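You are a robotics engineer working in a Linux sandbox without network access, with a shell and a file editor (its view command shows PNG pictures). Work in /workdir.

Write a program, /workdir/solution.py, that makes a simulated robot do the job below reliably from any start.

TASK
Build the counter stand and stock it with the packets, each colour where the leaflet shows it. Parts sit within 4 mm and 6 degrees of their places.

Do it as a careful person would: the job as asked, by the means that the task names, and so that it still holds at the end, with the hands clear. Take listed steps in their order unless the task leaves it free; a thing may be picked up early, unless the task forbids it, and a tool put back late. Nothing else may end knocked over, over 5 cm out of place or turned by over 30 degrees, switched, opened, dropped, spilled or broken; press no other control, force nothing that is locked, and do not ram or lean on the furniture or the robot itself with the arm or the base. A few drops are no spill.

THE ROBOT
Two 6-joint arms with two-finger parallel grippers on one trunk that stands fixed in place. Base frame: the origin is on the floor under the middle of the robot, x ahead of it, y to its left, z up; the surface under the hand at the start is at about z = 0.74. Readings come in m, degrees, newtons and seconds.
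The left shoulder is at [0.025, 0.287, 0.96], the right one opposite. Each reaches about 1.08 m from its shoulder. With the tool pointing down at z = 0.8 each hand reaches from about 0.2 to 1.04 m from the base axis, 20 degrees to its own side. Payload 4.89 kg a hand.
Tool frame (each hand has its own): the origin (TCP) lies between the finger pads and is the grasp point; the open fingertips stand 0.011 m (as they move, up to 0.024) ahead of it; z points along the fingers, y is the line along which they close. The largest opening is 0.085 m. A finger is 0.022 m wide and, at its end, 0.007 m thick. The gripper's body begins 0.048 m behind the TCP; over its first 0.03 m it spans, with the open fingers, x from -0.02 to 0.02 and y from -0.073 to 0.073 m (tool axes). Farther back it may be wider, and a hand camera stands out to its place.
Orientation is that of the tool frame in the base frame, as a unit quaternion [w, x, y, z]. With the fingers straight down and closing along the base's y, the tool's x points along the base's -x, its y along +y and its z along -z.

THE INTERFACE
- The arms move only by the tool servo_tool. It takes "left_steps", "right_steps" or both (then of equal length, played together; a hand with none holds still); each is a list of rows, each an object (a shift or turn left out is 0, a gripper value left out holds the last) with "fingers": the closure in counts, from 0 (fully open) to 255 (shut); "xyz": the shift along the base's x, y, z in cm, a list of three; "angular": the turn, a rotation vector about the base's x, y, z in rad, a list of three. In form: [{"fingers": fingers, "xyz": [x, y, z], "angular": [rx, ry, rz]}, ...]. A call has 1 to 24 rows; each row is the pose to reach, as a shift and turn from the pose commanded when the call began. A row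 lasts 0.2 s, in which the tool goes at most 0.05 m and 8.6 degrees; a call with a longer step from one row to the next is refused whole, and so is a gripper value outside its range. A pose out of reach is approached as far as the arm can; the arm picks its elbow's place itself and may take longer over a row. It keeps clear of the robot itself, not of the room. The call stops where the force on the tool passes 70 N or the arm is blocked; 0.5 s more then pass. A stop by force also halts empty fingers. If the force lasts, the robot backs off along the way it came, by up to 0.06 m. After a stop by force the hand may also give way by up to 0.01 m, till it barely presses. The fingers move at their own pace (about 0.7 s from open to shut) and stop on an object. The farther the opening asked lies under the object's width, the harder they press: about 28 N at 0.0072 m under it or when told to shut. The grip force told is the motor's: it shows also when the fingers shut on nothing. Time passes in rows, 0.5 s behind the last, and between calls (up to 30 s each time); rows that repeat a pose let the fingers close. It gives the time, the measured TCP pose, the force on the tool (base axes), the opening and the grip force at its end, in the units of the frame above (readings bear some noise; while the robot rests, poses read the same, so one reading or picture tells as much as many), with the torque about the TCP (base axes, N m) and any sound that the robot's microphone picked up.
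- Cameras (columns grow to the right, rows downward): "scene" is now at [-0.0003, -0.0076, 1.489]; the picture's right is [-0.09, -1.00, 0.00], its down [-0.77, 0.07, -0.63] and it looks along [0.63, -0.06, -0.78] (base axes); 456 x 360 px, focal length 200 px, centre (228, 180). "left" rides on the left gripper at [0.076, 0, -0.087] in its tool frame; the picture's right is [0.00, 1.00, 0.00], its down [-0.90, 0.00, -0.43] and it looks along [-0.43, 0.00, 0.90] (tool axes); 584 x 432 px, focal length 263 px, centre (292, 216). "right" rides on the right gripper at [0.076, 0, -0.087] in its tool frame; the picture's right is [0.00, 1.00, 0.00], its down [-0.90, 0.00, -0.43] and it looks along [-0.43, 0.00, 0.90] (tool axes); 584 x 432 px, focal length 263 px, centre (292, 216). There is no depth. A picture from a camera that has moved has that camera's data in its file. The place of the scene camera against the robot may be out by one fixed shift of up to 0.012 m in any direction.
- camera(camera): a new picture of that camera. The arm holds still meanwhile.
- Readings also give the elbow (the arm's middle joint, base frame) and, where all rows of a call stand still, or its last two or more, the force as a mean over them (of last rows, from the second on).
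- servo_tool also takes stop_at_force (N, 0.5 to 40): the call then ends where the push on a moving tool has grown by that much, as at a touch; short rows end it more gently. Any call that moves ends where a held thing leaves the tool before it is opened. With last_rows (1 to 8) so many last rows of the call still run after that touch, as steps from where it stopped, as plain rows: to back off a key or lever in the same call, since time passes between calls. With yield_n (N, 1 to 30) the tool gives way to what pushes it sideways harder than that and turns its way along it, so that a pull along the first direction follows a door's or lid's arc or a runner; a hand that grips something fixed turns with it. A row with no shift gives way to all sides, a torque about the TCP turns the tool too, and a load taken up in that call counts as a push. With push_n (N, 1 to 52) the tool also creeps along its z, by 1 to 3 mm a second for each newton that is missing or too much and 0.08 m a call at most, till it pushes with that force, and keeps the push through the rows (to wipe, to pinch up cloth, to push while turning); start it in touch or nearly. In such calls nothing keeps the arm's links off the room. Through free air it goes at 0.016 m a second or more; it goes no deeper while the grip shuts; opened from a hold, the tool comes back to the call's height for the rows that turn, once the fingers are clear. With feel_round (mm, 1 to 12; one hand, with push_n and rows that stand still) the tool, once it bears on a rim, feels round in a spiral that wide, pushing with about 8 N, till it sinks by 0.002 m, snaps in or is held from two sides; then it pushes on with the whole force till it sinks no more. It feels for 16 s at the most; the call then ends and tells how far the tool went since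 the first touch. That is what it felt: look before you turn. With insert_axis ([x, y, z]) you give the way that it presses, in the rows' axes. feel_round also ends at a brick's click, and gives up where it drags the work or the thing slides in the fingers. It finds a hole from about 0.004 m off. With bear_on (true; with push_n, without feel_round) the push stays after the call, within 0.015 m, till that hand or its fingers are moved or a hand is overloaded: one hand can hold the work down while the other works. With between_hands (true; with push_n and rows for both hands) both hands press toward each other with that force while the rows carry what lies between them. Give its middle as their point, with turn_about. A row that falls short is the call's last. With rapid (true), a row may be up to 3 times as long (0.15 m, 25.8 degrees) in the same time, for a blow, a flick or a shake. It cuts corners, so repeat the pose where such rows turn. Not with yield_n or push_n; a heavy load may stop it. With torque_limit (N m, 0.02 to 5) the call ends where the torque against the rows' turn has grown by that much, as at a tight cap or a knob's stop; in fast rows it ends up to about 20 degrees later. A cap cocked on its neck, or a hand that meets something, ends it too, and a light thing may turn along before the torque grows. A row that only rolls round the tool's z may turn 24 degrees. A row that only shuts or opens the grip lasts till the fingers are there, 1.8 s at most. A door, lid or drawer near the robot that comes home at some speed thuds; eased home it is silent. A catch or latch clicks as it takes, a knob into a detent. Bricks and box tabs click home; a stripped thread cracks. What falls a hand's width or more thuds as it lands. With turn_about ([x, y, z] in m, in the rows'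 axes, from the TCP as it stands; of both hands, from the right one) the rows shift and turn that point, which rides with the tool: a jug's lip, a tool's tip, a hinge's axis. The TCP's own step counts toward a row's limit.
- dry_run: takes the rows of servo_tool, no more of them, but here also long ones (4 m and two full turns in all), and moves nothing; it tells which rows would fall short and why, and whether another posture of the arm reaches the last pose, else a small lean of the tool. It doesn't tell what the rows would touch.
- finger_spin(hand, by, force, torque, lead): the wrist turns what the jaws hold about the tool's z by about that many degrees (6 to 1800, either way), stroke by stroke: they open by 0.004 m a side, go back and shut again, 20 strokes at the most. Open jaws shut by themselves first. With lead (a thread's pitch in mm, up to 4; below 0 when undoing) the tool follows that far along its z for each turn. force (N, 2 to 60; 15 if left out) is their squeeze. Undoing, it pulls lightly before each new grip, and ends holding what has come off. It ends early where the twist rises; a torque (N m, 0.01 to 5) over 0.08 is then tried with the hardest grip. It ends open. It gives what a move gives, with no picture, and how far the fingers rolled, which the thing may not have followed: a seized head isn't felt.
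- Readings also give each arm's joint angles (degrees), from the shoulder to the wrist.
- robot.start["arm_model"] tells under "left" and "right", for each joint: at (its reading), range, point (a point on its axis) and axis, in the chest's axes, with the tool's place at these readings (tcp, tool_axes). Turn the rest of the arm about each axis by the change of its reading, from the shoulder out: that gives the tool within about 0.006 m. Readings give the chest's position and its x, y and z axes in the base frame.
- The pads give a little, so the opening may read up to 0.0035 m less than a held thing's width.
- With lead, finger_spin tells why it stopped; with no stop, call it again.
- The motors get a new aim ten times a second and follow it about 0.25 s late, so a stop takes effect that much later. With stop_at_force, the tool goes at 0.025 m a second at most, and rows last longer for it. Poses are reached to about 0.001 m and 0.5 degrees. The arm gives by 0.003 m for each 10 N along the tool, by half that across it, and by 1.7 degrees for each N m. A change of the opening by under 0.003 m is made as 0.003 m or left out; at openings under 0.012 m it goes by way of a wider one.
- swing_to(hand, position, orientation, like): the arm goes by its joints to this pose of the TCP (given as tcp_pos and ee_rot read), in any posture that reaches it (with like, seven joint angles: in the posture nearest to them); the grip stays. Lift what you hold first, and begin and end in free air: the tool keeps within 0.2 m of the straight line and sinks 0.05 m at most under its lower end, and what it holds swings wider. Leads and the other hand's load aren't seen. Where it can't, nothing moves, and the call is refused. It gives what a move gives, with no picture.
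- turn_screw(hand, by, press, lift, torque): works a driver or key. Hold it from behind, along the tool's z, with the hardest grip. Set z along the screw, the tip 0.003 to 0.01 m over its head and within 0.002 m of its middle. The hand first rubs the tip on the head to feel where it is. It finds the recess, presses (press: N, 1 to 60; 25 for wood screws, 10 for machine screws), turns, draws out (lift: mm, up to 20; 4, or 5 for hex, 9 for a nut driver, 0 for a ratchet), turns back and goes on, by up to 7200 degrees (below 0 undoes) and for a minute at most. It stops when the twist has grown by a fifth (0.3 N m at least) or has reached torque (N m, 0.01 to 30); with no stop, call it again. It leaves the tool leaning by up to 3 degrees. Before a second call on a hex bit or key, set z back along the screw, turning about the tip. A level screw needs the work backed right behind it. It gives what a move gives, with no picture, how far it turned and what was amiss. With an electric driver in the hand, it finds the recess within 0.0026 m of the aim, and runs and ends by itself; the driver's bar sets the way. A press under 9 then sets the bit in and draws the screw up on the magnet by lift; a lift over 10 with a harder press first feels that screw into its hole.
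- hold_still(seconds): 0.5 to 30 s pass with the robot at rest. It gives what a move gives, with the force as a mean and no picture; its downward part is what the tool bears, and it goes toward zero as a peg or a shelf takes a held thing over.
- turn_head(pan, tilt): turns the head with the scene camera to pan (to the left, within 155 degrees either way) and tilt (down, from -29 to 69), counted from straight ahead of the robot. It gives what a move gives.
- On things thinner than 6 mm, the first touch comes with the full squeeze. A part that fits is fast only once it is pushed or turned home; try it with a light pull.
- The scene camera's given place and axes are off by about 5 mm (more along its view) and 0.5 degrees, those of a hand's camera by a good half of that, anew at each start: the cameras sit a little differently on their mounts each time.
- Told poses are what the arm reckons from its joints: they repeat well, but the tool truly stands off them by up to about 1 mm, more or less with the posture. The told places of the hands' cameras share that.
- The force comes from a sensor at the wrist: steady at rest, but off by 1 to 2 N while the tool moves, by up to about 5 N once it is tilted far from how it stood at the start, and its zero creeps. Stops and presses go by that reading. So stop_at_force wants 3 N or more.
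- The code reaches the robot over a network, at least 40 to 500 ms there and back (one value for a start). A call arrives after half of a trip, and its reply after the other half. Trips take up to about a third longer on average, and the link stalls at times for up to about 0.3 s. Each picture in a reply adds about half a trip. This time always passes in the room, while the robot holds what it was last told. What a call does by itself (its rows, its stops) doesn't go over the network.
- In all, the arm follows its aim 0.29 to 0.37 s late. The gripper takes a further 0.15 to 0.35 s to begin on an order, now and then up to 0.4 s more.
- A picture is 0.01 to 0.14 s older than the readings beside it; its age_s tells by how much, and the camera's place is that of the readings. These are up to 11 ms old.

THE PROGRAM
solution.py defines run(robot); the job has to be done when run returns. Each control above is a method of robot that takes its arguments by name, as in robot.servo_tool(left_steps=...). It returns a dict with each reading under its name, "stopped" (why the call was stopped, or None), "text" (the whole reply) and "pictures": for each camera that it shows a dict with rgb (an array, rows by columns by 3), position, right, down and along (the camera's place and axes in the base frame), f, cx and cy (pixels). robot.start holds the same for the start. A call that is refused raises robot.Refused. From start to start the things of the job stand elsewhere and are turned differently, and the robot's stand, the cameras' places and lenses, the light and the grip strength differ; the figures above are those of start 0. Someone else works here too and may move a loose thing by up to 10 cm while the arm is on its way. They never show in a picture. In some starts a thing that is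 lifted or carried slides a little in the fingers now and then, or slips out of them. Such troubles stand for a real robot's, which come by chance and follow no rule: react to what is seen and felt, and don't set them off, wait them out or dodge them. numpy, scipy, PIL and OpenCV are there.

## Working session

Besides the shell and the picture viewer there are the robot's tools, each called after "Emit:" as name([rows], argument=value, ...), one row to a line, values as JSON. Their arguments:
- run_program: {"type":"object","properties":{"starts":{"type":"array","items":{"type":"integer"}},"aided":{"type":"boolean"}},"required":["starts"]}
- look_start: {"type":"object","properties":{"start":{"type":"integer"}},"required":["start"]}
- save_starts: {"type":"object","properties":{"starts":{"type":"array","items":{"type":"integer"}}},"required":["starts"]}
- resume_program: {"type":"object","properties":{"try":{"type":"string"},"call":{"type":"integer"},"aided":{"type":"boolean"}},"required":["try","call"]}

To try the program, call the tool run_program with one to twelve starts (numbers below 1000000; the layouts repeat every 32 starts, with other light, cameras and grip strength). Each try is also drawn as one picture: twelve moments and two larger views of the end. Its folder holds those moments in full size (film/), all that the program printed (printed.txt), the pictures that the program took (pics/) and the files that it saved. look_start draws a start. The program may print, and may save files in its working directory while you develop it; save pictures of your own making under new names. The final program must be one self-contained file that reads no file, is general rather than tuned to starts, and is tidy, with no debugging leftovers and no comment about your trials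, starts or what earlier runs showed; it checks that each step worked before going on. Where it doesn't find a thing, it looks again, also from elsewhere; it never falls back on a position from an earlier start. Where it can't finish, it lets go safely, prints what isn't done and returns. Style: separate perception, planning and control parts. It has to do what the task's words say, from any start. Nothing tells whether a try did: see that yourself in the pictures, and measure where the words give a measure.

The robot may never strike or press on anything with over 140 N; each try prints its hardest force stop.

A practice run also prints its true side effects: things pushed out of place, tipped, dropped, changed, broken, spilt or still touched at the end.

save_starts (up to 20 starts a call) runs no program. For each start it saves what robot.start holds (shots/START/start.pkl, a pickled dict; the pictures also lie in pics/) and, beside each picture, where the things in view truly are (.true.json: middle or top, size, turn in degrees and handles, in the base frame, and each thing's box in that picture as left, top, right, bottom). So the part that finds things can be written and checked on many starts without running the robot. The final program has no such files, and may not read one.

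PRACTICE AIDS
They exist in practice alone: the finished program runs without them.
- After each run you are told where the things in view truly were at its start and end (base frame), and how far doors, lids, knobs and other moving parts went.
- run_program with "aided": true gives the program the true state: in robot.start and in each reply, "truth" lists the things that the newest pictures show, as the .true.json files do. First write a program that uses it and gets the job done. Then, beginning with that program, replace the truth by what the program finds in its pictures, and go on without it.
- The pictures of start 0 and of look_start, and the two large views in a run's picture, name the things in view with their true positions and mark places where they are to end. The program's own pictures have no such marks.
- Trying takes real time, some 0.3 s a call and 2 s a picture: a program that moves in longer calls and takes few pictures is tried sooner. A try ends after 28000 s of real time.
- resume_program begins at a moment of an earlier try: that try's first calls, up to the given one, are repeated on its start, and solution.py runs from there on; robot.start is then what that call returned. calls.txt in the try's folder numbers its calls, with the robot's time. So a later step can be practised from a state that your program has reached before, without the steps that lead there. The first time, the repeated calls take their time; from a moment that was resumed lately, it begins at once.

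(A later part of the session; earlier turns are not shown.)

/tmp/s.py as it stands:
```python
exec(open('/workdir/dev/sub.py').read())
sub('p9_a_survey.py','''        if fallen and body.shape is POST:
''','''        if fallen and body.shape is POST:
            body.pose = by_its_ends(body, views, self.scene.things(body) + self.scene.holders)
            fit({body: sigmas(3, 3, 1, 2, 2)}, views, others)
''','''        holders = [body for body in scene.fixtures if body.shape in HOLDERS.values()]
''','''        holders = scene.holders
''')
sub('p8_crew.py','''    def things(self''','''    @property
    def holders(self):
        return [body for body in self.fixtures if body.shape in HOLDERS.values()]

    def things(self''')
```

```bash
cd /workdir/dev; ls -t e*.py | head; cat dbg.py | head -80; for f in $(ls -t e*.py | head -3); do echo "--- $f"; cat $f; done; sed -n 1,116p p8_crew.py; ls -ld --time-style=full-iso ../runs/04[1345]* | awk '{print $7,$9}' | cut -c1-8,19- | head -40; nproc
```

```text
ed.py
e_a.py
e_asm.py
e_head.py
e_onbase.py
e_post.py
e_drop.py
e7.py
e20.py
e0.py


# ---- development hooks
import pickle as _pk, time as _time, traceback as _tb
np.set_printoptions(precision=2,suppress=True,linewidth=200)
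_n=[0]; _calls=[0]; _logf=open('log.txt','w'); _rd={}
def log(*a): print('%6.1f #%d'%(_rd.get('t',0),_calls[0]),*a,file=_logf,flush=True)
def mmdeg(T):
    v=untwist(T); return np.r_[v[:3]*1000,np.degrees(v[3:])]
def xyzy(T): return '(%.1f %.1f %.1f yaw %.1f lean %.1f)'%(*(T[:3,3]*1000),yaw_of(T if T[2,2]>-0.01 else T@DOWN),lean_of(T if T[2,2]>-0.01 else T@DOWN))
class _Robot:
    def __init__(s,r):
        s.r=r; s.start=dict(r.start); s.last=None; s.Refused=r.Refused
        if 'arm_model' not in s.start: s.start['arm_model']=_AM
    def __getattr__(s,k):
        f=getattr(s.r,k)
        def g(**kw):
            _calls[0]+=1; s.last=f(**kw)
            if 't' in s.last: _rd['t']=s.last['t']
            return s.last
        return g
_ci=Crew.__init__
def _ci2(self,robot,scene): _ci(self,_Robot(robot),scene)
Crew.__init__=_ci2
def _bodies(scene):
    L=scene.bodies()
    names={id(b):k.name for k,b in scene.mounted.items()}
    return [dict(shape=[k for k,v in globals().items() if v is b.shape and k.isupper()] or [b.shape.blocks],pose=b.pose,parent=b.parent is not None,holder=b.holder,place=names.get(id(b)),colour=b.shape.name) for b in L]
_look=Crew.look
def _look2(self,hand):
    v=_look(self,hand); r=self.robot.last; o=self.other(hand)
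    p=dict(r['pictures'][hand.name])
    _pk.dump(dict(p=p,name=hand.name,tools=self.tools,opening=hand.opening,other=o.arm.spheres(o.pose,o.opening),error=hand.camera.error,truth=r.get('truth'),t=_rd.get('t'),bodies=_bodies(self.scene),corner=self.scene.corner),open('v%03d_%s.pkl'%(_n[0],hand.name),'wb'))
    v.number=_n[0]; v.truth=r.get('truth'); log('   view',_n[0],hand.name); _n[0]+=1
    return v
Crew.look=_look2
_play=Hand.play
def _play2(h,poses,fingers=None,**o):
    try: return _play(h,poses,fingers,**o)
    finally:
        extra=[l for l in h.readings['text'].split('\n') if not l.startswith(('t:','left_','right_','chest','head','left joints','right joints','truth'))]
        d=(h.pose[:3,3]-poses[-1][:3,3])*1000
        log(' ',h.name[0].upper(),len(poses),'f',fingers,o or '',xyzy(h.pose),'d',d,'F',np.array(h.readings[h.name+'_force']),*(['M',h.readings[h.name+'_ft_torque']] if o else []),'w %.1f'%(h.opening*1000),'g',h.readings[h.name+'_finger_force'],*extra)
Hand.play=_play2
_fit=fit; _quiet=[0]
def fit(fr,views,*a,**k):
    before={b:b.pose for b in fr}; t=_time.process_time(); _fit(fr,views,*a,**k)
    if _quiet[0]: return
    log('   fit',[getattr(v,'number','?') for v in views],'%.1fs'%(_time.process_time()-t),*[(c.name,mmdeg(c.error)) for c in k.get('cameras',())])
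    for b in [b for b in fr if len(fr)<4 or b.holder or b.parent is None or b.matched<.6 and b.seen>20 or max(abs(mmdeg(inverse(before[b])@b.pose)))>.7 or b is list(fr)[-1]]: log('      ',b.shape.name,b.holder or '',xyzy(b.pose),'by',mmdeg(inverse(before[b])@b.pose),'seen',b.seen,'m %.2f'%b.matched)
_fp=find_parts
def find_parts(shape,G,play,views,*a,**k):
    _quiet[0]+=1; t=_time.process_time()
    try: F=_fp(shape,G,play,views,*a,**k)
    finally: _quiet[0]-=1
    log('   find',shape.name,[getattr(v,'number','?') for v in views],'%.1fs'%(_time.process_time()-t),[(xyzy(b.pose),round(b.matched,2)) for b in F],'guesses',[round(float(g[0]),2) for g in G]); return F
_fw=fit_widely
def fit_widely(b,play,views,*a,**k):
    _quiet[0]+=1; t=_time.process_time(); p=b.pose
    try: _fw(b,play,views,*a,**k)
    finally: _quiet[0]-=1
    log('   wide',[getattr(v,'number','?') for v in views],'%.1fs'%(_time.process_time()-t),b.shape.name,b.holder or '',xyzy(b.pose),'by',mmdeg(inverse(p)@b.pose),'seen',b.seen,'m %.2f'%b.matched)
_ft=fit_tumbled
def fit_tumbled(b,views,*a,**k):
    _quiet[0]+=1; t=_time.process_time(); p=b.pose
    try: _ft(b,views,*a,**k)
    finally: _quiet[0]-=1
    log('   tumbled',[getattr(v,'number','?') for v in views],'%.1fs'%(_time.process_time()-t),b.shape.name,xyzy(b.pose),'seen',b.seen,'m %.2f'%b.matched)
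def _trace(cls,*names):
    for n in names:
        def w(f,n):
            def g(*a,**k):
                log(n.upper(),*[getattr(x,'name',None) or getattr(getattr(x,'shape',None),'name','') for x in a[1:]])
                try: return f(*a,**k)
                except Exception as e: log('  !!',n,repr(e)); raise
            return g
        setattr(cls,n,w(getattr(cls,n),n))
for _c in ('Survey','Builder','Stocker'):
    if _c in globals(): _trace(globals()[_c],*[n for n,f in vars(globals()[_c]).items() if callable(f) and not isinstance(f,staticmethod) and n[0]!='_' and n not in ('seats','ways','tool_for','watch','next_place','way_home','slides','stopover','adopt','unload','approach','furnish','look_out','plan','squeeze','measure','lower','let_go','confirm','choose','in_the_way','clear_away','locate','examine_part','examine_packet','off_middle','close_on','draw')])
_trace(Crew,'park','withdraw')
--- ed.py
exec(open('/workdir/dev/sub.py').read())
sub('p6_plan.py','''    Each arm has its space, with everything but the body itself. Ways like those that have failed with it are put off.
''','''    Each arm has its space, with everything but the body itself. A part that stands upright goes to the first seat
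    unless that is much harder. Ways like those that have failed with the body are put off.
''','''    for move in (move for move in failed if move.body is body):''','''    costs[:, 1:] += 40 * (body.shape not in PACKETS and lean_of(body.pose) < 10)
    for move in (move for move in failed if move.body is body):''')
sub('p9_a_survey.py','''        """Stands the parts upright, and sets their holders, their trays and the leaflet around them."""
        scene = self.scene
        for body in scene.loose:
            yaw = np.degrees(np.arctan2(body.pose[1, 0], body.pose[0, 0]))
            body.pose = upright(*body.centre[:2], TRAY_FLOOR, wrap(yaw, body.shape.period or 360))
        side, header = (moved(next(body.pose for body in scene.loose if body.shape is shape), z=TABLE - TRAY_FLOOR)
                        for shape in (SIDE, HEADER))
''','''        """Stands the parts upright, and sets their holders, their trays and the leaflet around them.

        The round posts are taken to be turned as the sides are, which share their tray.
        """
        scene = self.scene
        side, header = (next(body for body in scene.loose if body.shape is shape) for shape in (SIDE, HEADER))
        for body in scene.loose:
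            x, y = (side if body.shape is POST else body).pose[:2, 0]
            yaw = 45 + wrap(np.degrees(np.arctan2(y, x)) - 45, body.shape.period or 360)
            body.pose = upright(*body.centre[:2], TRAY_FLOOR, yaw)
        side, header = (moved(body.pose, z=TABLE - TRAY_FLOOR) for body in (side, header))
''')
sub('p9_b_handle.py','''        body.pose = self.grip
        self.measure([hand])
''','''        body.pose = self.grip
        if body.shape is not POST:
            self.measure([hand])
''','''        """Brings the held thing right over the pose that target() tells, with the other hand watching."""
''','''        """Brings the held thing right over the pose that target() tells, with the other hand watching.

        How far a post has swung between the pads shows only to the other hand.
        """
''','''        hand.go(moved(hand.aim, z=0.04), pace=0.012)
''','''        if hand.feel_through(hand.aim, [*np.arange(0.005, 0.041, 0.005), 0.04], 20):
            self.let_go()
            body.pose = self.origin
            raise Setback(f"the {body.shape.name} sticks where it stands")
''')
import re
for f in ('p7_hand.py','p9_b_handle.py'):
    s=open(f).read().replace('feel_down','feel_through').replace('"""Lowers the tool through these heights','"""Moves the tool through these heights'); open(f,'w').write(s)
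--- e_a.py

def _enough(self): raise Setback("enough")
Survey.read_leaflet=_enough
--- e_asm.py
def _enough(self): raise Setback("enough")
Survey.read_leaflet=_enough


# =====================================================================================
# Control, second part: both hands among the things on the table.
# =====================================================================================

OPEN = 0.085


class Scene:
    """What is known of the things on the table."""

    def __init__(self):
        self.corner = self.base = self.leaflet = self.packet_tray = None
        self.fixtures, self.cloths, self.loose, self.mounted = [], [], [], {}

    @property
    def area(self):
        return np.array([self.corner + 0.03, self.corner + TABLE_SIZE - 0.03])

    @property
    def holders(self):
        return [body for body in self.fixtures if body.shape in HOLDERS.values()]

    def things(self, *but):
        return [body for body in (self.base, *self.mounted.values(), *self.loose)
                if body is not None and not body.lost and body not in but]

    def bodies(self, *but):
        return self.things(*but) + [body for body in self.fixtures if body not in but]

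    def stand(self):
        """The base and what is mounted on it, with how far each may be from where it was last seen."""
        play = {SIDE: sigmas(0.3, 0.3, 0.2, 0.7, 0.1, 0.2), SHELF: sigmas(0.4, 0.4, 0.3, 0.1, 0.2, 0.2),
                POST: sigmas(0.3, 0.3, 0.3, 0.7, 0.7), HEADER: sigmas(1, 1, 0.3, 0.1, 0.7, 0.4)}
        return {self.base: sigmas(2, 2, 1, 0.15, 0.15, 0.5)} | {
            body: play.get(body.shape, sigmas(0.5, 0.5, 0.5)) for body in self.mounted.values()}

    def mount(self, place, body, pose):
        self.loose.remove(body)
        self.mounted[place], body.parent, body.pose = body, self.base, pose

    def unmount(self, place):
        body = self.mounted.pop(place)
        body.free()
        self.loose.append(body)
        return body

    def target(self, place, seat):
        """Where on the base the part is to sit, given how the parts that carry it truly stand."""
        if not place.supports:
            return seat
        pins = [np.array([place.pose[0, 3], support.pose[1, 3], place.pose[2, 3] + place.depth])
                for support in place.supports]
        poses = [self.mounted[support].pose for support in place.supports]
        right, left = (apply(pose @ inverse(support.seat_like(pose)), pin)
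                       for support, pose, pin in zip(place.supports, poses, pins))
        offset = (right + left - sum(pins)) / 2
        return moved(seat, *offset[:2]) @ turn("z", np.degrees(np.arctan2(right[0] - left[0], left[1] - right[1])))

    def sits(self, place):
        """Whether the last fit showed the thing in its place."""
        body = self.mounted[place]
        return place.holds(body.pose) and body.matched > 0.5

    def astray(self, place):
        """Whether the last fit showed that the thing is no longer in its place."""
        body = self.mounted[place]
        if any(place in other.supports for other in self.mounted):
            return False
        return body.seen > 60 and (body.matched < 0.25 or body.matched > 0.6 and not place.holds(body.pose))

    def on_stand(self, body):
        """Whether a loose body lies over the base."""
        skin = apply(inverse(self.base.pose) @ body.pose, body.shape.skin)
        return (np.abs(skin[:, :2]) < BASE.bounds[1, :2]).all(1).mean() > 0.2

    def settle(self, body):
        """Sets a body that lies about level on the table or in a tray exactly so; lifts any other clear of things."""
        up, middle, skin = body.pose[2, :3], body.shape.middle, body.shape.skin
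        level = body.pose @ shift(*middle) @ twist(np.r_[0, 0, 0, np.cross(np.round(up), up)]) @ shift(*-middle)
        in_tray = any((np.abs(apply(inverse(tray.pose), body.centre)) < tray.shape.bounds[1])[:2].all()
                      for tray in self.fixtures if tray.shape in (PARTS_TRAY, PACKET_TRAY))
        rise = (TRAY_FLOOR if in_tray else TABLE) - apply(level, skin)[:, 2].min()
        if np.abs(up).max() > np.cos(np.radians(3)) and abs(rise) < 0.004:
            body.pose = moved(level, z=rise)
        else:
            space, poses = Space(self.bodies(body, self.leaflet)), [moved(body.pose, z=z * MM) for z in range(10)]
            body.pose = next((pose for pose in poses if space.room_for(apply(pose, skin)) > -MM / 2), body.pose)

    def obstacles(self, body):
        """What stands on the table besides the body."""
        return Space([other for other in self.bodies(body) if other.shape is not ROOM], {})

    def free_spots(self, body):
        """Three spots of table top for the body: the roomiest, and with room enough the nearest to the base's front."""
        others, front = self.obstacles(body), apply(self.base.pose, (-0.25, 0, 0))[:2]
        radius = np.linalg.norm(body.shape.bounds[1] - body.shape.middle) + 0.03

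        def drawback(spot):
            room = min(others.room_for([[*spot, TABLE + 0.005]]), spot[0] - self.corner[0])
            return 10 * max(radius - room, 0) + np.linalg.norm(spot - front)

        taken = []
        for spot in sorted(lattice(self.corner + (0.1, 0.25), self.corner + TABLE_SIZE - 0.2, 0.02), key=drawback):
            if len(taken) < 3 and all(np.linalg.norm(spot - other) > 0.15 for other in taken):
                taken.append(spot)
        return taken

    def resting_places(self, body):
        """Poses in which the body could rest on free table top."""
        others = self.obstacles(body)
        poses = [upright(*spot, TABLE, yaw) @ rest
                 for spot, rest, yaw in product(self.free_spots(body), RESTS[body.shape], range(0, 360, 45))]
        return [pose for pose in poses if others.room_for(apply(pose, body.shape.skin)) > 0.02]

09:06:38 ../runs/041_start5310
09:00:43 ../runs/041_start5311
09:01:28 ../runs/041_start5312
09:05:09 ../runs/041_start5313
09:03:12 ../runs/041_start5314
09:03:37 ../runs/041_start5315
09:01:28 ../runs/041_start5316
09:04:31 ../runs/041_start5317
09:04:04 ../runs/041_start5318
09:04:57 ../runs/041_start5319
09:10:14 ../runs/041_start5320
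09:05:07 ../runs/041_start5321
10:07:07 ../runs/043_start5314
10:33:00 ../runs/044_start5345
10:33:20 ../runs/044_start5347
10:30:38 ../runs/044_start5349
10:32:50 ../runs/044_start5359
10:29:43 ../runs/044_start5360
10:31:32 ../runs/044_start5361
10:54:05 ../runs/045_start5410
10:56:25 ../runs/045_start5413
10:55:22 ../runs/045_start5418
10:56:19 ../runs/045_start5419
10:53:10 ../runs/045_start5420
10:55:01 ../runs/045_start5421
10:54:45 ../runs/045_start5426
10:56:49 ../runs/045_start5428
10:58:10 ../runs/045_start5430
10:55:41 ../runs/045_start5432
11:46:13 ../runs/045_start5434
10:59:25 ../runs/045_start5436
2
```

```bash
cd /workdir/dev; sed -n 86,253p p6_plan.py; sed -n 116,220p p8_crew.py; sed -n 20,108p p7_hand.py; sed -n 1,50p p3_fit.py
```

```text
                    return [pose for before, pose in zip(poses, poses[1:]) if max(gap(before, pose)) > 1e-4]
        return None


def sighting(target, distance, heading, slant):
    """The tool pose whose camera sees the target, clear of the fingers, along a ray slanted off the vertical."""
    tool = turn("z", heading) @ turn("y", 17 - slant) @ DOWN
    ray = (turn("z", heading) @ turn("y", -slant))[:3, :3] @ -UP
    tool[:3, 3] = np.asarray(target) - distance * ray - tool[:3, :3] @ MOUNT[:3, 3]
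    return tool


def viewpoints(mover, space, points, distance, heading, slant, period=360):
    """Clear tool poses from which the points are seen, those most like the wished one first."""
    target, options = points.mean(0), []
    for turned, slanted, scale in product(range(-165, 181, 15), (0, -10, 10, -20, 20, -30), (1, 1.25, 0.8)):
        cost = abs(wrap(turned - heading, period)) + 1.5 * abs(slanted) + 60 * abs(scale - 1) + 0.05 * abs(turned)
        options.append((cost, turned, slant + slanted, distance * scale))
    put_off = []
    for _, turned, slanted, away in sorted(options)[:260]:
        tool = sighting(target, away, turned, slanted)
        if slanted < 70 and mover.arm.reaches(tool) and space.clearance(mover.spheres(tool)) > 0.02:
            if space.in_sight(points, (tool @ MOUNT)[:3, 3]) > 0.7:
                yield tool
            else:
                put_off.append(tool)
    yield from put_off


@dataclass(eq=False)
class Grasp:
    """The tool's pose in a thing's frame, the thing's width there and the opening to come and go with."""
    tool: np.ndarray
    width: float
    opening: float
    cost: float


def pinch(point, heading, tilt, width, opening, cost, beyond=19):
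    """A grasp from above, tilted about the closing axis, with the fingertips so far beyond a point (mm)."""
    tool = shift(*np.array(point) * MM) @ turn("z", heading) @ turn("y", -tilt) @ DOWN
    tool = tool @ shift(z=beyond * MM - tip_of(width * MM))
    return Grasp(tool, width * MM, opening * MM, cost + abs(tilt) * (1.0 if tilt > 0 else 1.5))


def edge_pinch(point, lying, heading, tilt, width, opening, cost):
    """A grasp from above of a thing that lies turned so, with the fingertips' lowest corner at a point (mm)."""
    grasp = pinch((0, 0, 0), heading, tilt, width, opening, cost + 100, beyond=0)
    grasp.tool = shift(*np.array(point) * MM) @ lying.T @ grasp.tool @ shift(x=-0.011 * np.sign(tilt))
    return grasp


SLANTS = (0, 20, -20, -35, -45, -55)
GRASPS = {
    SIDE: [pinch((x, 0, z), heading, tilt, 6, 28, abs(x - 15) + 1.5 * (z - 62))
           for x, z, heading, tilt in product((15, 30), (62, 68, 74), (0, 180), (0, 12, 24, 36, 45, -15, -30))]
    + [edge_pinch((x, -up * (3 - low), z), turn("x", 90 * up), heading + turned, tilt, width, opening, cost + 9 * low)
       for (x, z, turned, width, opening, cost), up, heading, tilt, low in product(
           ((39, 59, 90, 74, 85, 0), (39, 88, 90, 20, 40, 40), (-14, 23, 0, 46, 66, 0), (-63, 28.5, 0, 35, 55, 30),
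            (63, 46, 0, 70, 85, 30)), (1, -1), (0, 180), SLANTS, (1.0, 2.2))],
    SHELF: [pinch((0, y, 21.5 + 0.15 * abs(tilt)), heading, tilt, 74, 85, abs(y))
            for y, heading, tilt in product((0, -25, 25), (90, -90), (0, 15, -15))]
    + [pinch((0, y, 26 + 0.18 * abs(tilt)), heading, tilt, 4, 26, 40)
       for y, heading, tilt in product((-35, 35), (0, 180), (0, 15, 25, -15))],
    POST: [pinch((0, 0, z), heading, tilt, 12, 32, z - 100)
           for z, heading, tilt in product((100, 110), range(0, 360, 30), (0, 15, 30, 42, 54))]
    + [edge_pinch((0, -4.5, z), turn("x", 90), heading, tilt, 12, opening, abs(z - 75) + 36 - opening)
       for z, heading, tilt, opening in product((10, 35, 60, 80, 100), (90, -90), SLANTS, (36, 22))],
    HEADER: [pinch((0, y, 43), heading, tilt, 14, 36, 0.7 * abs(y))
             for y, heading, tilt in product((0, -30, 30, -55, 55), (90, -90), (0, 15, 30, 42, -15, -30, -42))]
    + [edge_pinch(((low - 7) * up, y, 30), turn("y", -90 * up), heading, tilt, 60, 60 + room,
                  abs(y) + 9 * (low - 1.5) + 4 * (20 - room))
       for y, up, heading, tilt, low, room in product(range(-96, 97, 24), (1, -1), (90, -90), SLANTS, (1.5, 6),
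                                                      (20, 9))],
}
PACKET_GRASPS = [pinch(apply(turn("z", heading), (x, 0, z + 0.1 * abs(tilt))), heading, tilt, width, width + room,
                       2 * abs(x) + 30 * (width - 58) + 10 * (z - 3.5) + 4 * (12 - room), beyond=0)
                 for (heading, width), tilt, x, z, room in product(((0, 58), (180, 58), (90, 60), (-90, 60)),
                                                                   (0, 12, 25, -12), (0, 9, -9), (3.5, 5.5), (12, 6))]
GRASPS |= dict.fromkeys(PACKETS, PACKET_GRASPS)


def touches(body):
    """Grasps in which the shut fingertips only touch the top of the body."""
    pose = body.lying
    skin = apply(pose, body.shape.skin)
    near = np.linalg.norm((skin - body.centre)[:, :2], axis=1) < 0.016
    top = apply(inverse(pose), (*body.centre[:2], skin[near, 2].max()))
    return [edge_pinch(top / MM, moved(pose, *-pose[:3, 3]), heading, tilt, 0, 0, 0)
            for heading, tilt in product(range(0, 360, 45), (0, 15, -15, 30))]


def slides(body, spaces, earlier):
    """Poses to which the body can be drawn along without running into anything in these spaces.

    The earlier ways, each a start and a step, are not taken again.
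    """
    def clear(step):
        swept = np.concatenate([skin + step * k / 8 for k in range(1, 9)])
        return all(space.room_for(swept) > least for space, least in limits)

    def new(step):
        return not any(np.linalg.norm(body.centre - start) < 0.012 and unit(step) @ unit(way) > 0.85
                       for start, way in earlier)

    skin = apply(body.lying, body.shape.skin)
    skin = skin[skin[:, 2] > np.percentile(skin[:, 2], 25)]
    limits = [(space, min(space.room_for(skin), 0.002) - 0.001) for space in spaces]
    steps = [distance * turn("z", 22.5 * k)[:3, 0] for distance in (0.02, 0.04, 0.07) for k in range(16)]
    return [moved(body.lying, *step) for step in steps if new(step) and clear(step)]


@dataclass
class Move:
    """How one arm takes a body and in which of the offered poses it leaves it."""
    arm: Arm
    body: Body
    grasp: Grasp
    seat: np.ndarray


def way_out(tools):
    """The shift by which open fingers rise by a unit along their pads."""
    closing = tools[..., :3, 1]
    return (UP - closing * closing[..., 2:]) / np.maximum(1 - closing[..., 2:] ** 2, 0.1)


def backed_off(tools, rise):
    result = np.array(tools)
    result[..., :3, 3] += rise * way_out(tools)
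    return result


def headroom(skin, tool, opening):
    """How far the open fingers must rise to stand clear above these points."""
    spheres = gripper_spheres(opening)
    lowest = (apply(tool, spheres[:, :3])[:, 2] - spheres[:, 3]).min()
    return max(skin[:, 2].max() + 0.02 - lowest, 0.02)


def moves(spaces, body, grasps, seats, margin, failed):
    """The ways of bringing the body to one of the seats that are within reach and clear by the margin, best first.

    Each arm has its space, with everything but the body itself. A part that stands upright goes to the first seat
    unless that is much harder. Ways like those that have failed with the body are put off.
    """
    arms, poses = list(spaces), np.array([body.lying, *seats])
    tools = poses[:, None] @ np.array([grasp.tool for grasp in grasps]).reshape(-1, 4, 4)
    awkward = np.array([arm.strain(tools) + 0.2 * arm.strain(backed_off(tools, 0.06)) for arm in arms])
    awkward[:, (tools[..., 2, 2] > -0.3) | (np.abs(tools[..., 2, 1]) > 0.7)] = np.inf
    turned = np.arccos(np.clip(((tools[:1] * tools[1:])[..., :3, :3].sum((2, 3)) - 1) / 2, -1, 1))
    costs = awkward[:, :1] + awkward[:, 1:] + 0.1 * np.degrees(turned) + [grasp.cost for grasp in grasps]
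    costs[:, 1:] += 40 * (body.shape not in PACKETS and lean_of(body.pose) < 10)
    for move in (move for move in failed if move.body is body):
        costs[arms.index(move.arm)] += [25 + 45 * (gap(move.grasp.tool, grasp.tool)[1] < 10) for grasp in grasps]

    @cache
    def room(a, p, g):
        arm, tool, grasp = arms[a], tools[p, g], grasps[g]
        rise = headroom(apply(poses[p], body.shape.skin), tool, grasp.opening)
        stages = [(0, grasp.width)] + [(share * rise, grasp.opening) for share in (0, 0.3, 0.6, 1)]
        if not arm.reaches(backed_off(tool, rise)):
            return -np.inf
        return min(spaces[arm].clearance(arm.spheres(backed_off(tool, height), opening)) for height, opening in stages)

    for a, s, g in np.argwhere(np.isfinite(costs))[np.argsort(costs[np.isfinite(costs)], kind="stable")]:
        if room(a, 0, g) > margin and room(a, s + 1, g) > margin:
            yield Move(arms[a], body, grasps[g], seats[s])


class Crew:
    """Moves the hands without touching anything, and looks with them."""

    def __init__(self, robot, scene):
        self.robot, self.scene = robot, scene
        readings = dict(robot.start)
        self.hands = [Hand(robot, name, readings) for name in ("left", "right")]

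    def other(self, hand):
        return self.hands[hand is self.hands[0]]

    def hand_of(self, arm):
        return next(hand for hand in self.hands if hand.arm is arm)

    def nearest(self, point):
        """The empty hand whose shoulder is nearest to the point."""
        return min((hand for hand in self.hands if hand.load is None),
                   key=lambda hand: np.linalg.norm(hand.arm.shoulder - point))

    @property
    def tools(self):
        return {hand.name: hand.pose for hand in self.hands}

    def space(self, hand, coming=()):
        """What the hand has to keep clear of: things, and the other arm as it is and in its coming poses."""
        other = self.other(hand)
        arm = [other.arm.spheres(pose, other.opening) for pose in (other.pose, *coming)]
        return Space(self.scene.bodies(hand.load), self.tools, arm)

    def spaces_among(self, bodies):
        """For each arm, what it has to keep clear of: these bodies, and the other arm even when that is parked."""
        return {hand.arm: Space(bodies, spheres=other.arm.spheres(self.parking(other)[0], OPEN))
                for hand, other in zip(self.hands, self.hands[::-1])}

    def try_travel(self, hand, goal, opening=None):
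        """Brings the hand to the goal, with this opening if one is given; tells whether it could."""
        mover, space = Mover(hand.arm, hand.opening if opening is None else opening, hand.load), self.space(hand)
        route = space.clearance(mover.spheres(goal)) > 0.002 and mover.route(space, hand.aim, goal)
        if not route:
            return False
        try:
            hand.go(*route, fingers=None if opening is None else counts_for(opening))
        except OutOfReach:
            return False
        return True

    def travel(self, hand, goal, opening=None):
        """Brings the hand to the goal, sending the other one aside if it is in the way."""
        if self.try_travel(hand, goal, opening):
            return
        self.park(self.other(hand))
        if not self.try_travel(hand, goal, opening):
            self.park(hand)
            if not self.try_travel(hand, goal, opening):
                raise Setback(f"no clear way for the {hand.name} hand")

    def parking(self, hand):
        """Poses out at the hand's own side; with a load, no farther than the table goes."""
        right, left = self.scene.corner[1] + np.array([0.24, TABLE_SIZE[1] - 0.2])
        y = max(-0.52, right) if hand.side < 0 else 0.56 if hand.load is None else left
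        return [shift(x, y, z) @ DOWN for x, z in ((0.44, 1.04), (0.5, 1.1))]

    def park(self, hand):
        for tool in self.parking(hand):
            if self.try_travel(hand, tool):
                return

    def withdraw(self, hand):
        """Lifts the hand until it and its load are clear of things."""
        mover, space = Mover(hand.arm, hand.opening, hand.load), Space(self.scene.bodies(hand.load), self.tools)
        tools = [moved(hand.aim, z=z) for z in np.arange(0, 0.13, 0.01)]
        tools = tools[:1] + [tool for tool in tools[1:] if hand.arm.reaches(tool, 0.004)]
        goal = next((tool for tool in tools if space.clearance(mover.spheres(tool)) > 0.006), tools[-1])
        if goal is not tools[0]:
            hand.go(goal, pace=0.012)

    def look(self, hand):
        other = self.other(hand)
        picture = self.robot.camera(camera=hand.name)["pictures"][hand.name]
        return View(hand.camera, picture, self.tools, hand.opening, other.arm.spheres(other.pose, other.opening))

    def face(self, hand, points, distance, heading, slant, period=360, coming=(), earlier=()):
        """Brings the empty hand's camera to see the points about as wished, and not as the earlier views did.

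        Tells whether it could.
        """
        def new(tool):
            rays = unit(np.array([(tool @ MOUNT)[:3, 3], *(view.pose[:3, 3] for view in earlier)]) - points.mean(0))
            return (rays[1:] @ rays[0] < np.cos(np.radians(18))).all()

        options = viewpoints(Mover(hand.arm, OPEN), self.space(hand, coming), points, distance, heading, slant, period)
        return any(self.try_travel(hand, tool, OPEN) for tool in islice(filter(new, options), 5))

    def inspect(self, points, distance, wishes, hand=None):
        """Pictures of the points, one for each wished heading and slant, with the other hand aside."""
        hand, views = hand or self.nearest(points.mean(0)), []
        other = self.other(hand)
        if np.linalg.norm((other.pose[:3, 3] - points.mean(0))[:2]) < distance + 0.2:
            self.park(other)
        for heading, slant in wishes:
            if self.face(hand, points, distance, heading, slant, earlier=views):
                views.append(self.look(hand))
        return views
    return int(np.clip(round(255 * (1 - opening / 0.085)), 0, 255))


class Hand:
    """One arm with its gripper and camera."""

    def __init__(self, robot, name, readings):
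        self.robot, self.name, self.readings = robot, name, readings
        self.side = 1 if name == "left" else -1
        self.arm = Arm(readings["arm_model"][name], readings["chest position"])
        self.camera = Camera(name)
        self.aim = self.pose
        self.load, self.least_width = None, None

    @property
    def pose(self):
        w, x, y, z = self.readings[self.name + "_ee_rot"]
        pose = shift(*self.readings[self.name + "_tcp_pos"])
        pose[:3, :3] = Rotation.from_quat([x, y, z, w]).as_matrix()
        return pose

    @property
    def opening(self):
        return self.readings[self.name + "_width"]

    def play(self, poses, fingers=None, **options):
        """Runs one row for each pose; tells why the call stopped, or None."""
        rows = []
        for pose in poses:
            spin = Rotation.from_matrix(pose[:3, :3] @ self.aim[:3, :3].T).as_rotvec()
            rows.append({"xyz": (100 * (pose[:3, 3] - self.aim[:3, 3])).tolist(), "angular": spin.tolist()})
            if fingers is not None:
                rows[-1]["fingers"] = fingers
        try:
            reply = self.robot.servo_tool(**{self.name + "_steps": rows}, **options)
        except self.robot.Refused as refusal:
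            raise Setback(f"the {self.name} hand refused a move: {refusal}") from refusal
        self.readings.update(reply)
        distance, angle = gap(self.pose, poses[-1])
        short = "out of reach" in reply["text"] or distance > 0.02 or angle > 5
        self.aim = self.pose if reply["stopped"] or short or "push_n" in options else poses[-1]
        if self.load is not None and self.opening < self.least_width:
            body = self.give_up()
            body.lost = True
            raise Setback(f"the {body.shape.name} slipped out of the {self.name} hand")
        if short and not reply["stopped"] and distance > 0.003:
            raise OutOfReach(f"the {self.name} hand fell short by {distance / MM:.0f} mm")
        return reply["stopped"]

    def take_up(self, body, least_width):
        """Counts the body as held for as long as the fingers stay that far apart."""
        body.pose, body.holder = inverse(self.aim) @ body.pose, self.name
        self.load, self.least_width = body, least_width

    def give_up(self):
        body, self.load = self.load, None
        body.free({self.name: self.pose})
        return body

    def way(self, targets, pace):
        """Row poses through the targets, easing out of and into each."""
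        def shares(distance, angle):
            count = max(1, int(np.ceil(1.25 * max(distance / pace, angle / 8.0))))
            steps = np.arange(1, count + 1) / count
            return steps - 0.22 * np.sin(2 * np.pi * steps) / (2 * np.pi)

        starts = [self.aim] + list(targets[:-1])
        return [pose for start, end in zip(starts, targets) for pose in self.arm.line(start, end, shares)]

    def go(self, *targets, pace=0.045, fingers=None):
        """Moves through free air, and makes sure that the hand arrives."""
        poses = self.way(targets, pace) + [targets[-1]]
        for part in np.array_split(np.array(poses), int(np.ceil(len(poses) / 22))):
            stopped = self.play(part, fingers)
            if stopped:
                raise Setback(f"the {self.name} hand {stopped}")
        distance, angle = gap(self.pose, targets[-1])
        if distance > 0.004 or angle > 2:
            self.aim = self.pose
            raise OutOfReach(f"the {self.name} hand fell short by {distance / MM:.0f} mm")
        self.aim = self.aim @ twist(0.4 * untwist(inverse(self.aim) @ self.pose))

    def feel_through(self, goal, heights, force, way=UP):
        """Moves the tool through these heights over the goal; tells whether it met that force."""
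        poses = np.array([moved(goal, *height * way) for height in heights])
        return any(self.play(part, stop_at_force=force) for part in np.array_split(poses, (len(poses) + 23) // 24))

    def set_opening(self, opening):
        self.play([self.aim], counts_for(opening))


# =====================================================================================
# The gripper's outline, in the tool frame.
# =====================================================================================

def tip_of(opening):
    """How far the fingertips stand ahead of the TCP at this opening."""
    return float(np.interp(opening, [0, 0.02, 0.04, 0.06, 0.085], [0.024, 0.0235, 0.0215, 0.018, 0.011]))


def gripper_hulls(opening):
    """Corners of convex pieces that cover what a hand's camera sees of its own gripper."""
    half, tip = opening / 2, tip_of(opening)
    hulls = [list(product((-0.02, 0.02), (-0.024, 0.024), (-0.07, -0.048)))]
    for side in (-1, 1):
        def corners(depth, across, along):
            return list(product((-depth, depth), side * np.array(across), along))
        end = corners(0.011, (half, half + 0.007), [tip])
        back = corners(0.011, (half, half + 0.013), [tip - 0.007])
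        root = corners(0.011, (half, half + 0.013), [tip - 0.036])
        joint = corners(0.014, (half + 0.002, half + 0.032), (tip - 0.046, tip - 0.052))
        links = (corners(0.019, (half, half + 0.012), [tip - 0.052]) + corners(0.019, (0.006, 0.02), [-0.076])
                 + corners(0.016, [0.064 + 0.12 * opening], [-0.06 - 0.33 * opening]))
        hulls += [end + back + root, root + joint, joint + links]
    return [np.array(corners) for corners in hulls]


@cache
def gripper_spheres(opening):
    """Rows of x, y, z and radius that fill the gripper and its camera."""
    half, tip = opening / 2 / MM, tip_of(opening) / MM
    knuckle, crank = np.array([half + 22, tip - 53]), np.array([56 + 0.12 * half, -63 - 0.52 * half])
    finger = [(x, half + 3.5, tip - 3.5, 3.5) for x in (-7.8, 0, 7.8)]
    finger += [(x, half + 6.5, tip - back, 6.5) for x in (-5, 5) for back in (13, 23, 33)]
    finger += [(x, *spot) for x in (-5, 5) for spot in ((half + 9, tip - 46, 9), (*knuckle, 12))]
    finger += [(0, *(knuckle + share * (crank - knuckle)), 17) for share in (0.5, 1)]
    finger += [(x, half / 2 + 10, tip / 2 - 62, 10) for x in (-10, 10)] + [(0, 12, -68, 20), (0, 22, -90, 24)]
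    body = [(0, 0, z, 41) for z in (-130, -170, -210)]
    body += [(85, 0, -98, 24), (55, 0, -114, 12), (-43, 0, -96, 22), (-43, 0, -110, 22)]
    return np.concatenate([finger, np.array(finger) * [1, -1, 1, 1], body]) * MM


# =====================================================================================
# Perception, first part: pictures, and fitting the parts' edges to them.
# =====================================================================================

MOUNT = shift(0.0763, 0, -0.0866) @ turn("y", -25.49) @ turn("z", 90)
```

```bash
cd /workdir/dev; cat e_drop.py; echo ----; cat e_head.py; echo ---; cat e0.py; ls ../runs/045_start5434/pics | wc -l; ls ../runs/045_start5434/pics | tail -8; cat ../runs/045_start5434/pics/$(ls ../runs/045_start5434/pics | grep json | tail -1); grep -c . ../runs/045_start5434/calls.txt; tail -3 ../runs/045_start5434/calls.txt | cut -c1-200; cat devlib.py | head -40
```

```text
import random as _random
_D=dict(armed=False,rng=None,todo=None)
_PARTS,_PACKS=2,2
_lu=Builder.line_up
def _lu2(self,target,depth):
    if _D['rng'] is None:
        r=_D['rng']=_random.Random(str(self.crew.robot.start['left_tcp_pos'])+str(self.crew.robot.start['pictures']['scene']['rgb'].sum()))
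        _D['todo']=set(r.sample(range(7),_PARTS))|set(r.sample(range(7,16),_PACKS))
    k=len(self.scene.mounted)
    if k in _D['todo']: _D['todo'].discard(k); _D['armed']=self.hand
    try: return _lu(self,target,depth)
    finally: _D['armed']=False
Builder.line_up=_lu2
def _servo(s,**kw):
    h=_D['armed']; key=h and h.name+'_steps'
    _calls[0]+=1
    if h and key in kw and len(kw[key])>7:
        _D['armed']=False; rows=kw[key]; k=_D['rng'].randrange(0,len(rows)-2)
        rows=[dict(r,**({'fingers':counts_for(h.opening+.02)} if i>=k else {})) for i,r in enumerate(rows[:k+4])]
        s.r.servo_tool(**{key:rows}); _calls[0]+=1
        s.last=s.r.servo_tool(**{key:[{'fingers':255 if h.load.shape not in PACKETS else 99}]}); s.last['stopped']='dropped on purpose'
        log('DROP',h.load.shape.name)
    else: s.last=s.r.servo_tool(**kw)
    _rd['t']=s.last['t']
    return s.last
_Robot.servo_tool=_servo
----

import random as _random
_D=dict(armed=False,rng=None,todo=None)
_lu=Builder.line_up
def _lu2(self,target,depth):
    if _D['rng'] is None:
        r=_D['rng']=_random.Random(str(self.crew.robot.start['left_tcp_pos'])+str(self.crew.robot.start['pictures']['scene']['rgb'].sum()))
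        _D['todo']={6}
    k=len(self.scene.mounted)
    if k in _D['todo']: _D['todo'].discard(k); _D['armed']=self.hand
    try: return _lu(self,target,depth)
    finally: _D['armed']=False
Builder.line_up=_lu2
def _servo(s,**kw):
    h=_D['armed']; key=h and h.name+'_steps'
    _calls[0]+=1
    if h and key in kw and len(kw[key])>7:
        _D['armed']=False; rows=kw[key]; k=_D['rng'].randrange(0,len(rows)-2)
        rows=[dict(r,**({'fingers':counts_for(h.opening+.02)} if i>=k else {})) for i,r in enumerate(rows[:k+4])]
        s.r.servo_tool(**{key:rows}); _calls[0]+=1
        s.last=s.r.servo_tool(**{key:[{'fingers':255 if h.load.shape not in PACKETS else 99}]}); s.last['stopped']='dropped on purpose'
        log('DROP',h.load.shape.name)
    else: s.last=s.r.servo_tool(**kw)
    _rd['t']=s.last['t']
    return s.last
_Robot.servo_tool=_servo
def _enough(self): raise Setback('enough')
Survey.read_leaflet=_enough
---

1120
989_right.json
989_right.png
994_right.json
994_right.png
998_right.json
998_right.png
999_left.json
999_left.png
{"position": [0.5959, 0.2247, 1.0347], "right": [0.7038, 0.7104, -0.0009], "down": [0.3165, -0.3124, 0.8957], "along": [0.636, -0.6306, -0.4447], "f": 262.9, "cx": 292.0, "cy": 216.0, "age_s": 0.024}1483
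1481 3580.4 s camera
1482 3582.9 s servo_tool
1483 3586.7 s servo_tool
import pickle,glob,sys,os,json,time
_src=''.join(open(f).read() for f in sorted(glob.glob('/workdir/dev/'+os.environ.get('SRC','')+'p[0-9]_*.py')))
_f='/tmp/allsrc%s.py'%os.environ.get('SRC','').strip('/'); open(_f,'w').write(_src)
exec(compile(_src,_f,'exec'))
np.set_printoptions(precision=2,suppress=True,linewidth=170)
M0=shift(0.0763,0,-0.0866); M0[:3,:3]=Rotation.from_matrix([[0,-0.90264,-0.4304],[1,0,0],[0,-0.4304,0.90264]]).as_matrix()
def mmdeg(T):
    v=untwist(T); return np.r_[v[:3]*1000,np.degrees(v[3:])]
def oldview(f,cam):
    d=pickle.load(open(f,'rb')); v=View(cam,d); return View(cam,d,v.told@inverse(MOUNT),0.0852)
def draw(view,bodies,sc=2.0,rot=True,crop=None,mask=True):
    im=np.clip(view.image,0,255).astype(np.uint8)[:,:,::-1].copy()
    if mask:
        c,_=cv2.findContours(view.free,cv2.RETR_LIST,cv2.CHAIN_APPROX_NONE); cv2.drawContours(im,c,-1,(255,120,0),1)
    im=cv2.resize(im,None,fx=sc,fy=sc,interpolation=cv2.INTER_CUBIC)
    for b in bodies:
        if b.shape.tint is None: continue
        m=match_edges(b,view,bodies,2)
        if m is None: continue
        e,_=edge_errors(m,b,view); px=view.project(apply(b.pose_with(view.tools),m.points))
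        for p,ee,w in zip(px,e,m.weights):
            cv2.circle(im,tuple(np.round(((p+0.5)*sc-0.5)*16).astype(int)),12,(0,255,0) if abs(ee)<1.2 and w>.15 else (255,0,255),-1,cv2.LINE_AA,4)
    if crop is not None:
        c=((view.project(np.array(crop[0]))+.5)*sc).astype(int); h=int(crop[1]*sc)
        im=cv2.copyMakeBorder(im,h,h,h,h,0)[max(c[1],0):max(c[1],0)+2*h,max(c[0],0):max(c[0],0)+2*h]
    return np.ascontiguousarray(im[::-1,::-1]) if rot else im
def sheet(ims,out='/workdir/dev/a.png',c=None):
    n=len(ims); c=c or (1 if n==1 else (2 if n<=4 else 3 if n<=9 else 4))
    h=max(i.shape[0] for i in ims); w=max(i.shape[1] for i in ims)
    M=np.zeros((h*((n+c-1)//c),w*c,3),np.uint8)
    for i,im in enumerate(ims): M[i//c*h:i//c*h+im.shape[0],i%c*w:i%c*w+im.shape[1]]=im
    cv2.imwrite(out,M)
def ortho(view,T,x0,x1,y0,y1,sc=4,grid=10):
    """picture rectified on the plane z=0 of T, mm; right=+x, up=+y"""
    xs=np.arange(x0,x1,1/sc); ys=np.arange(y1,y0,-1/sc); X,Y=np.meshgrid(xs,ys)
    P=np.stack([X,Y,0*X],-1)*MM
    im=np.clip(view.sample(view.project(apply(T,P))),0,255).astype(np.uint8)[:,:,::-1].copy()
    for x in range(int(np.ceil(x0/grid))*grid,int(x1),grid):
        u=int((x-x0)*sc); cv2.line(im,(u,0),(u,8),(0,255,255),1)
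        if x%(2*grid)==0: cv2.putText(im,str(x),(u-10,20),0,0.35,(0,255,255))
```

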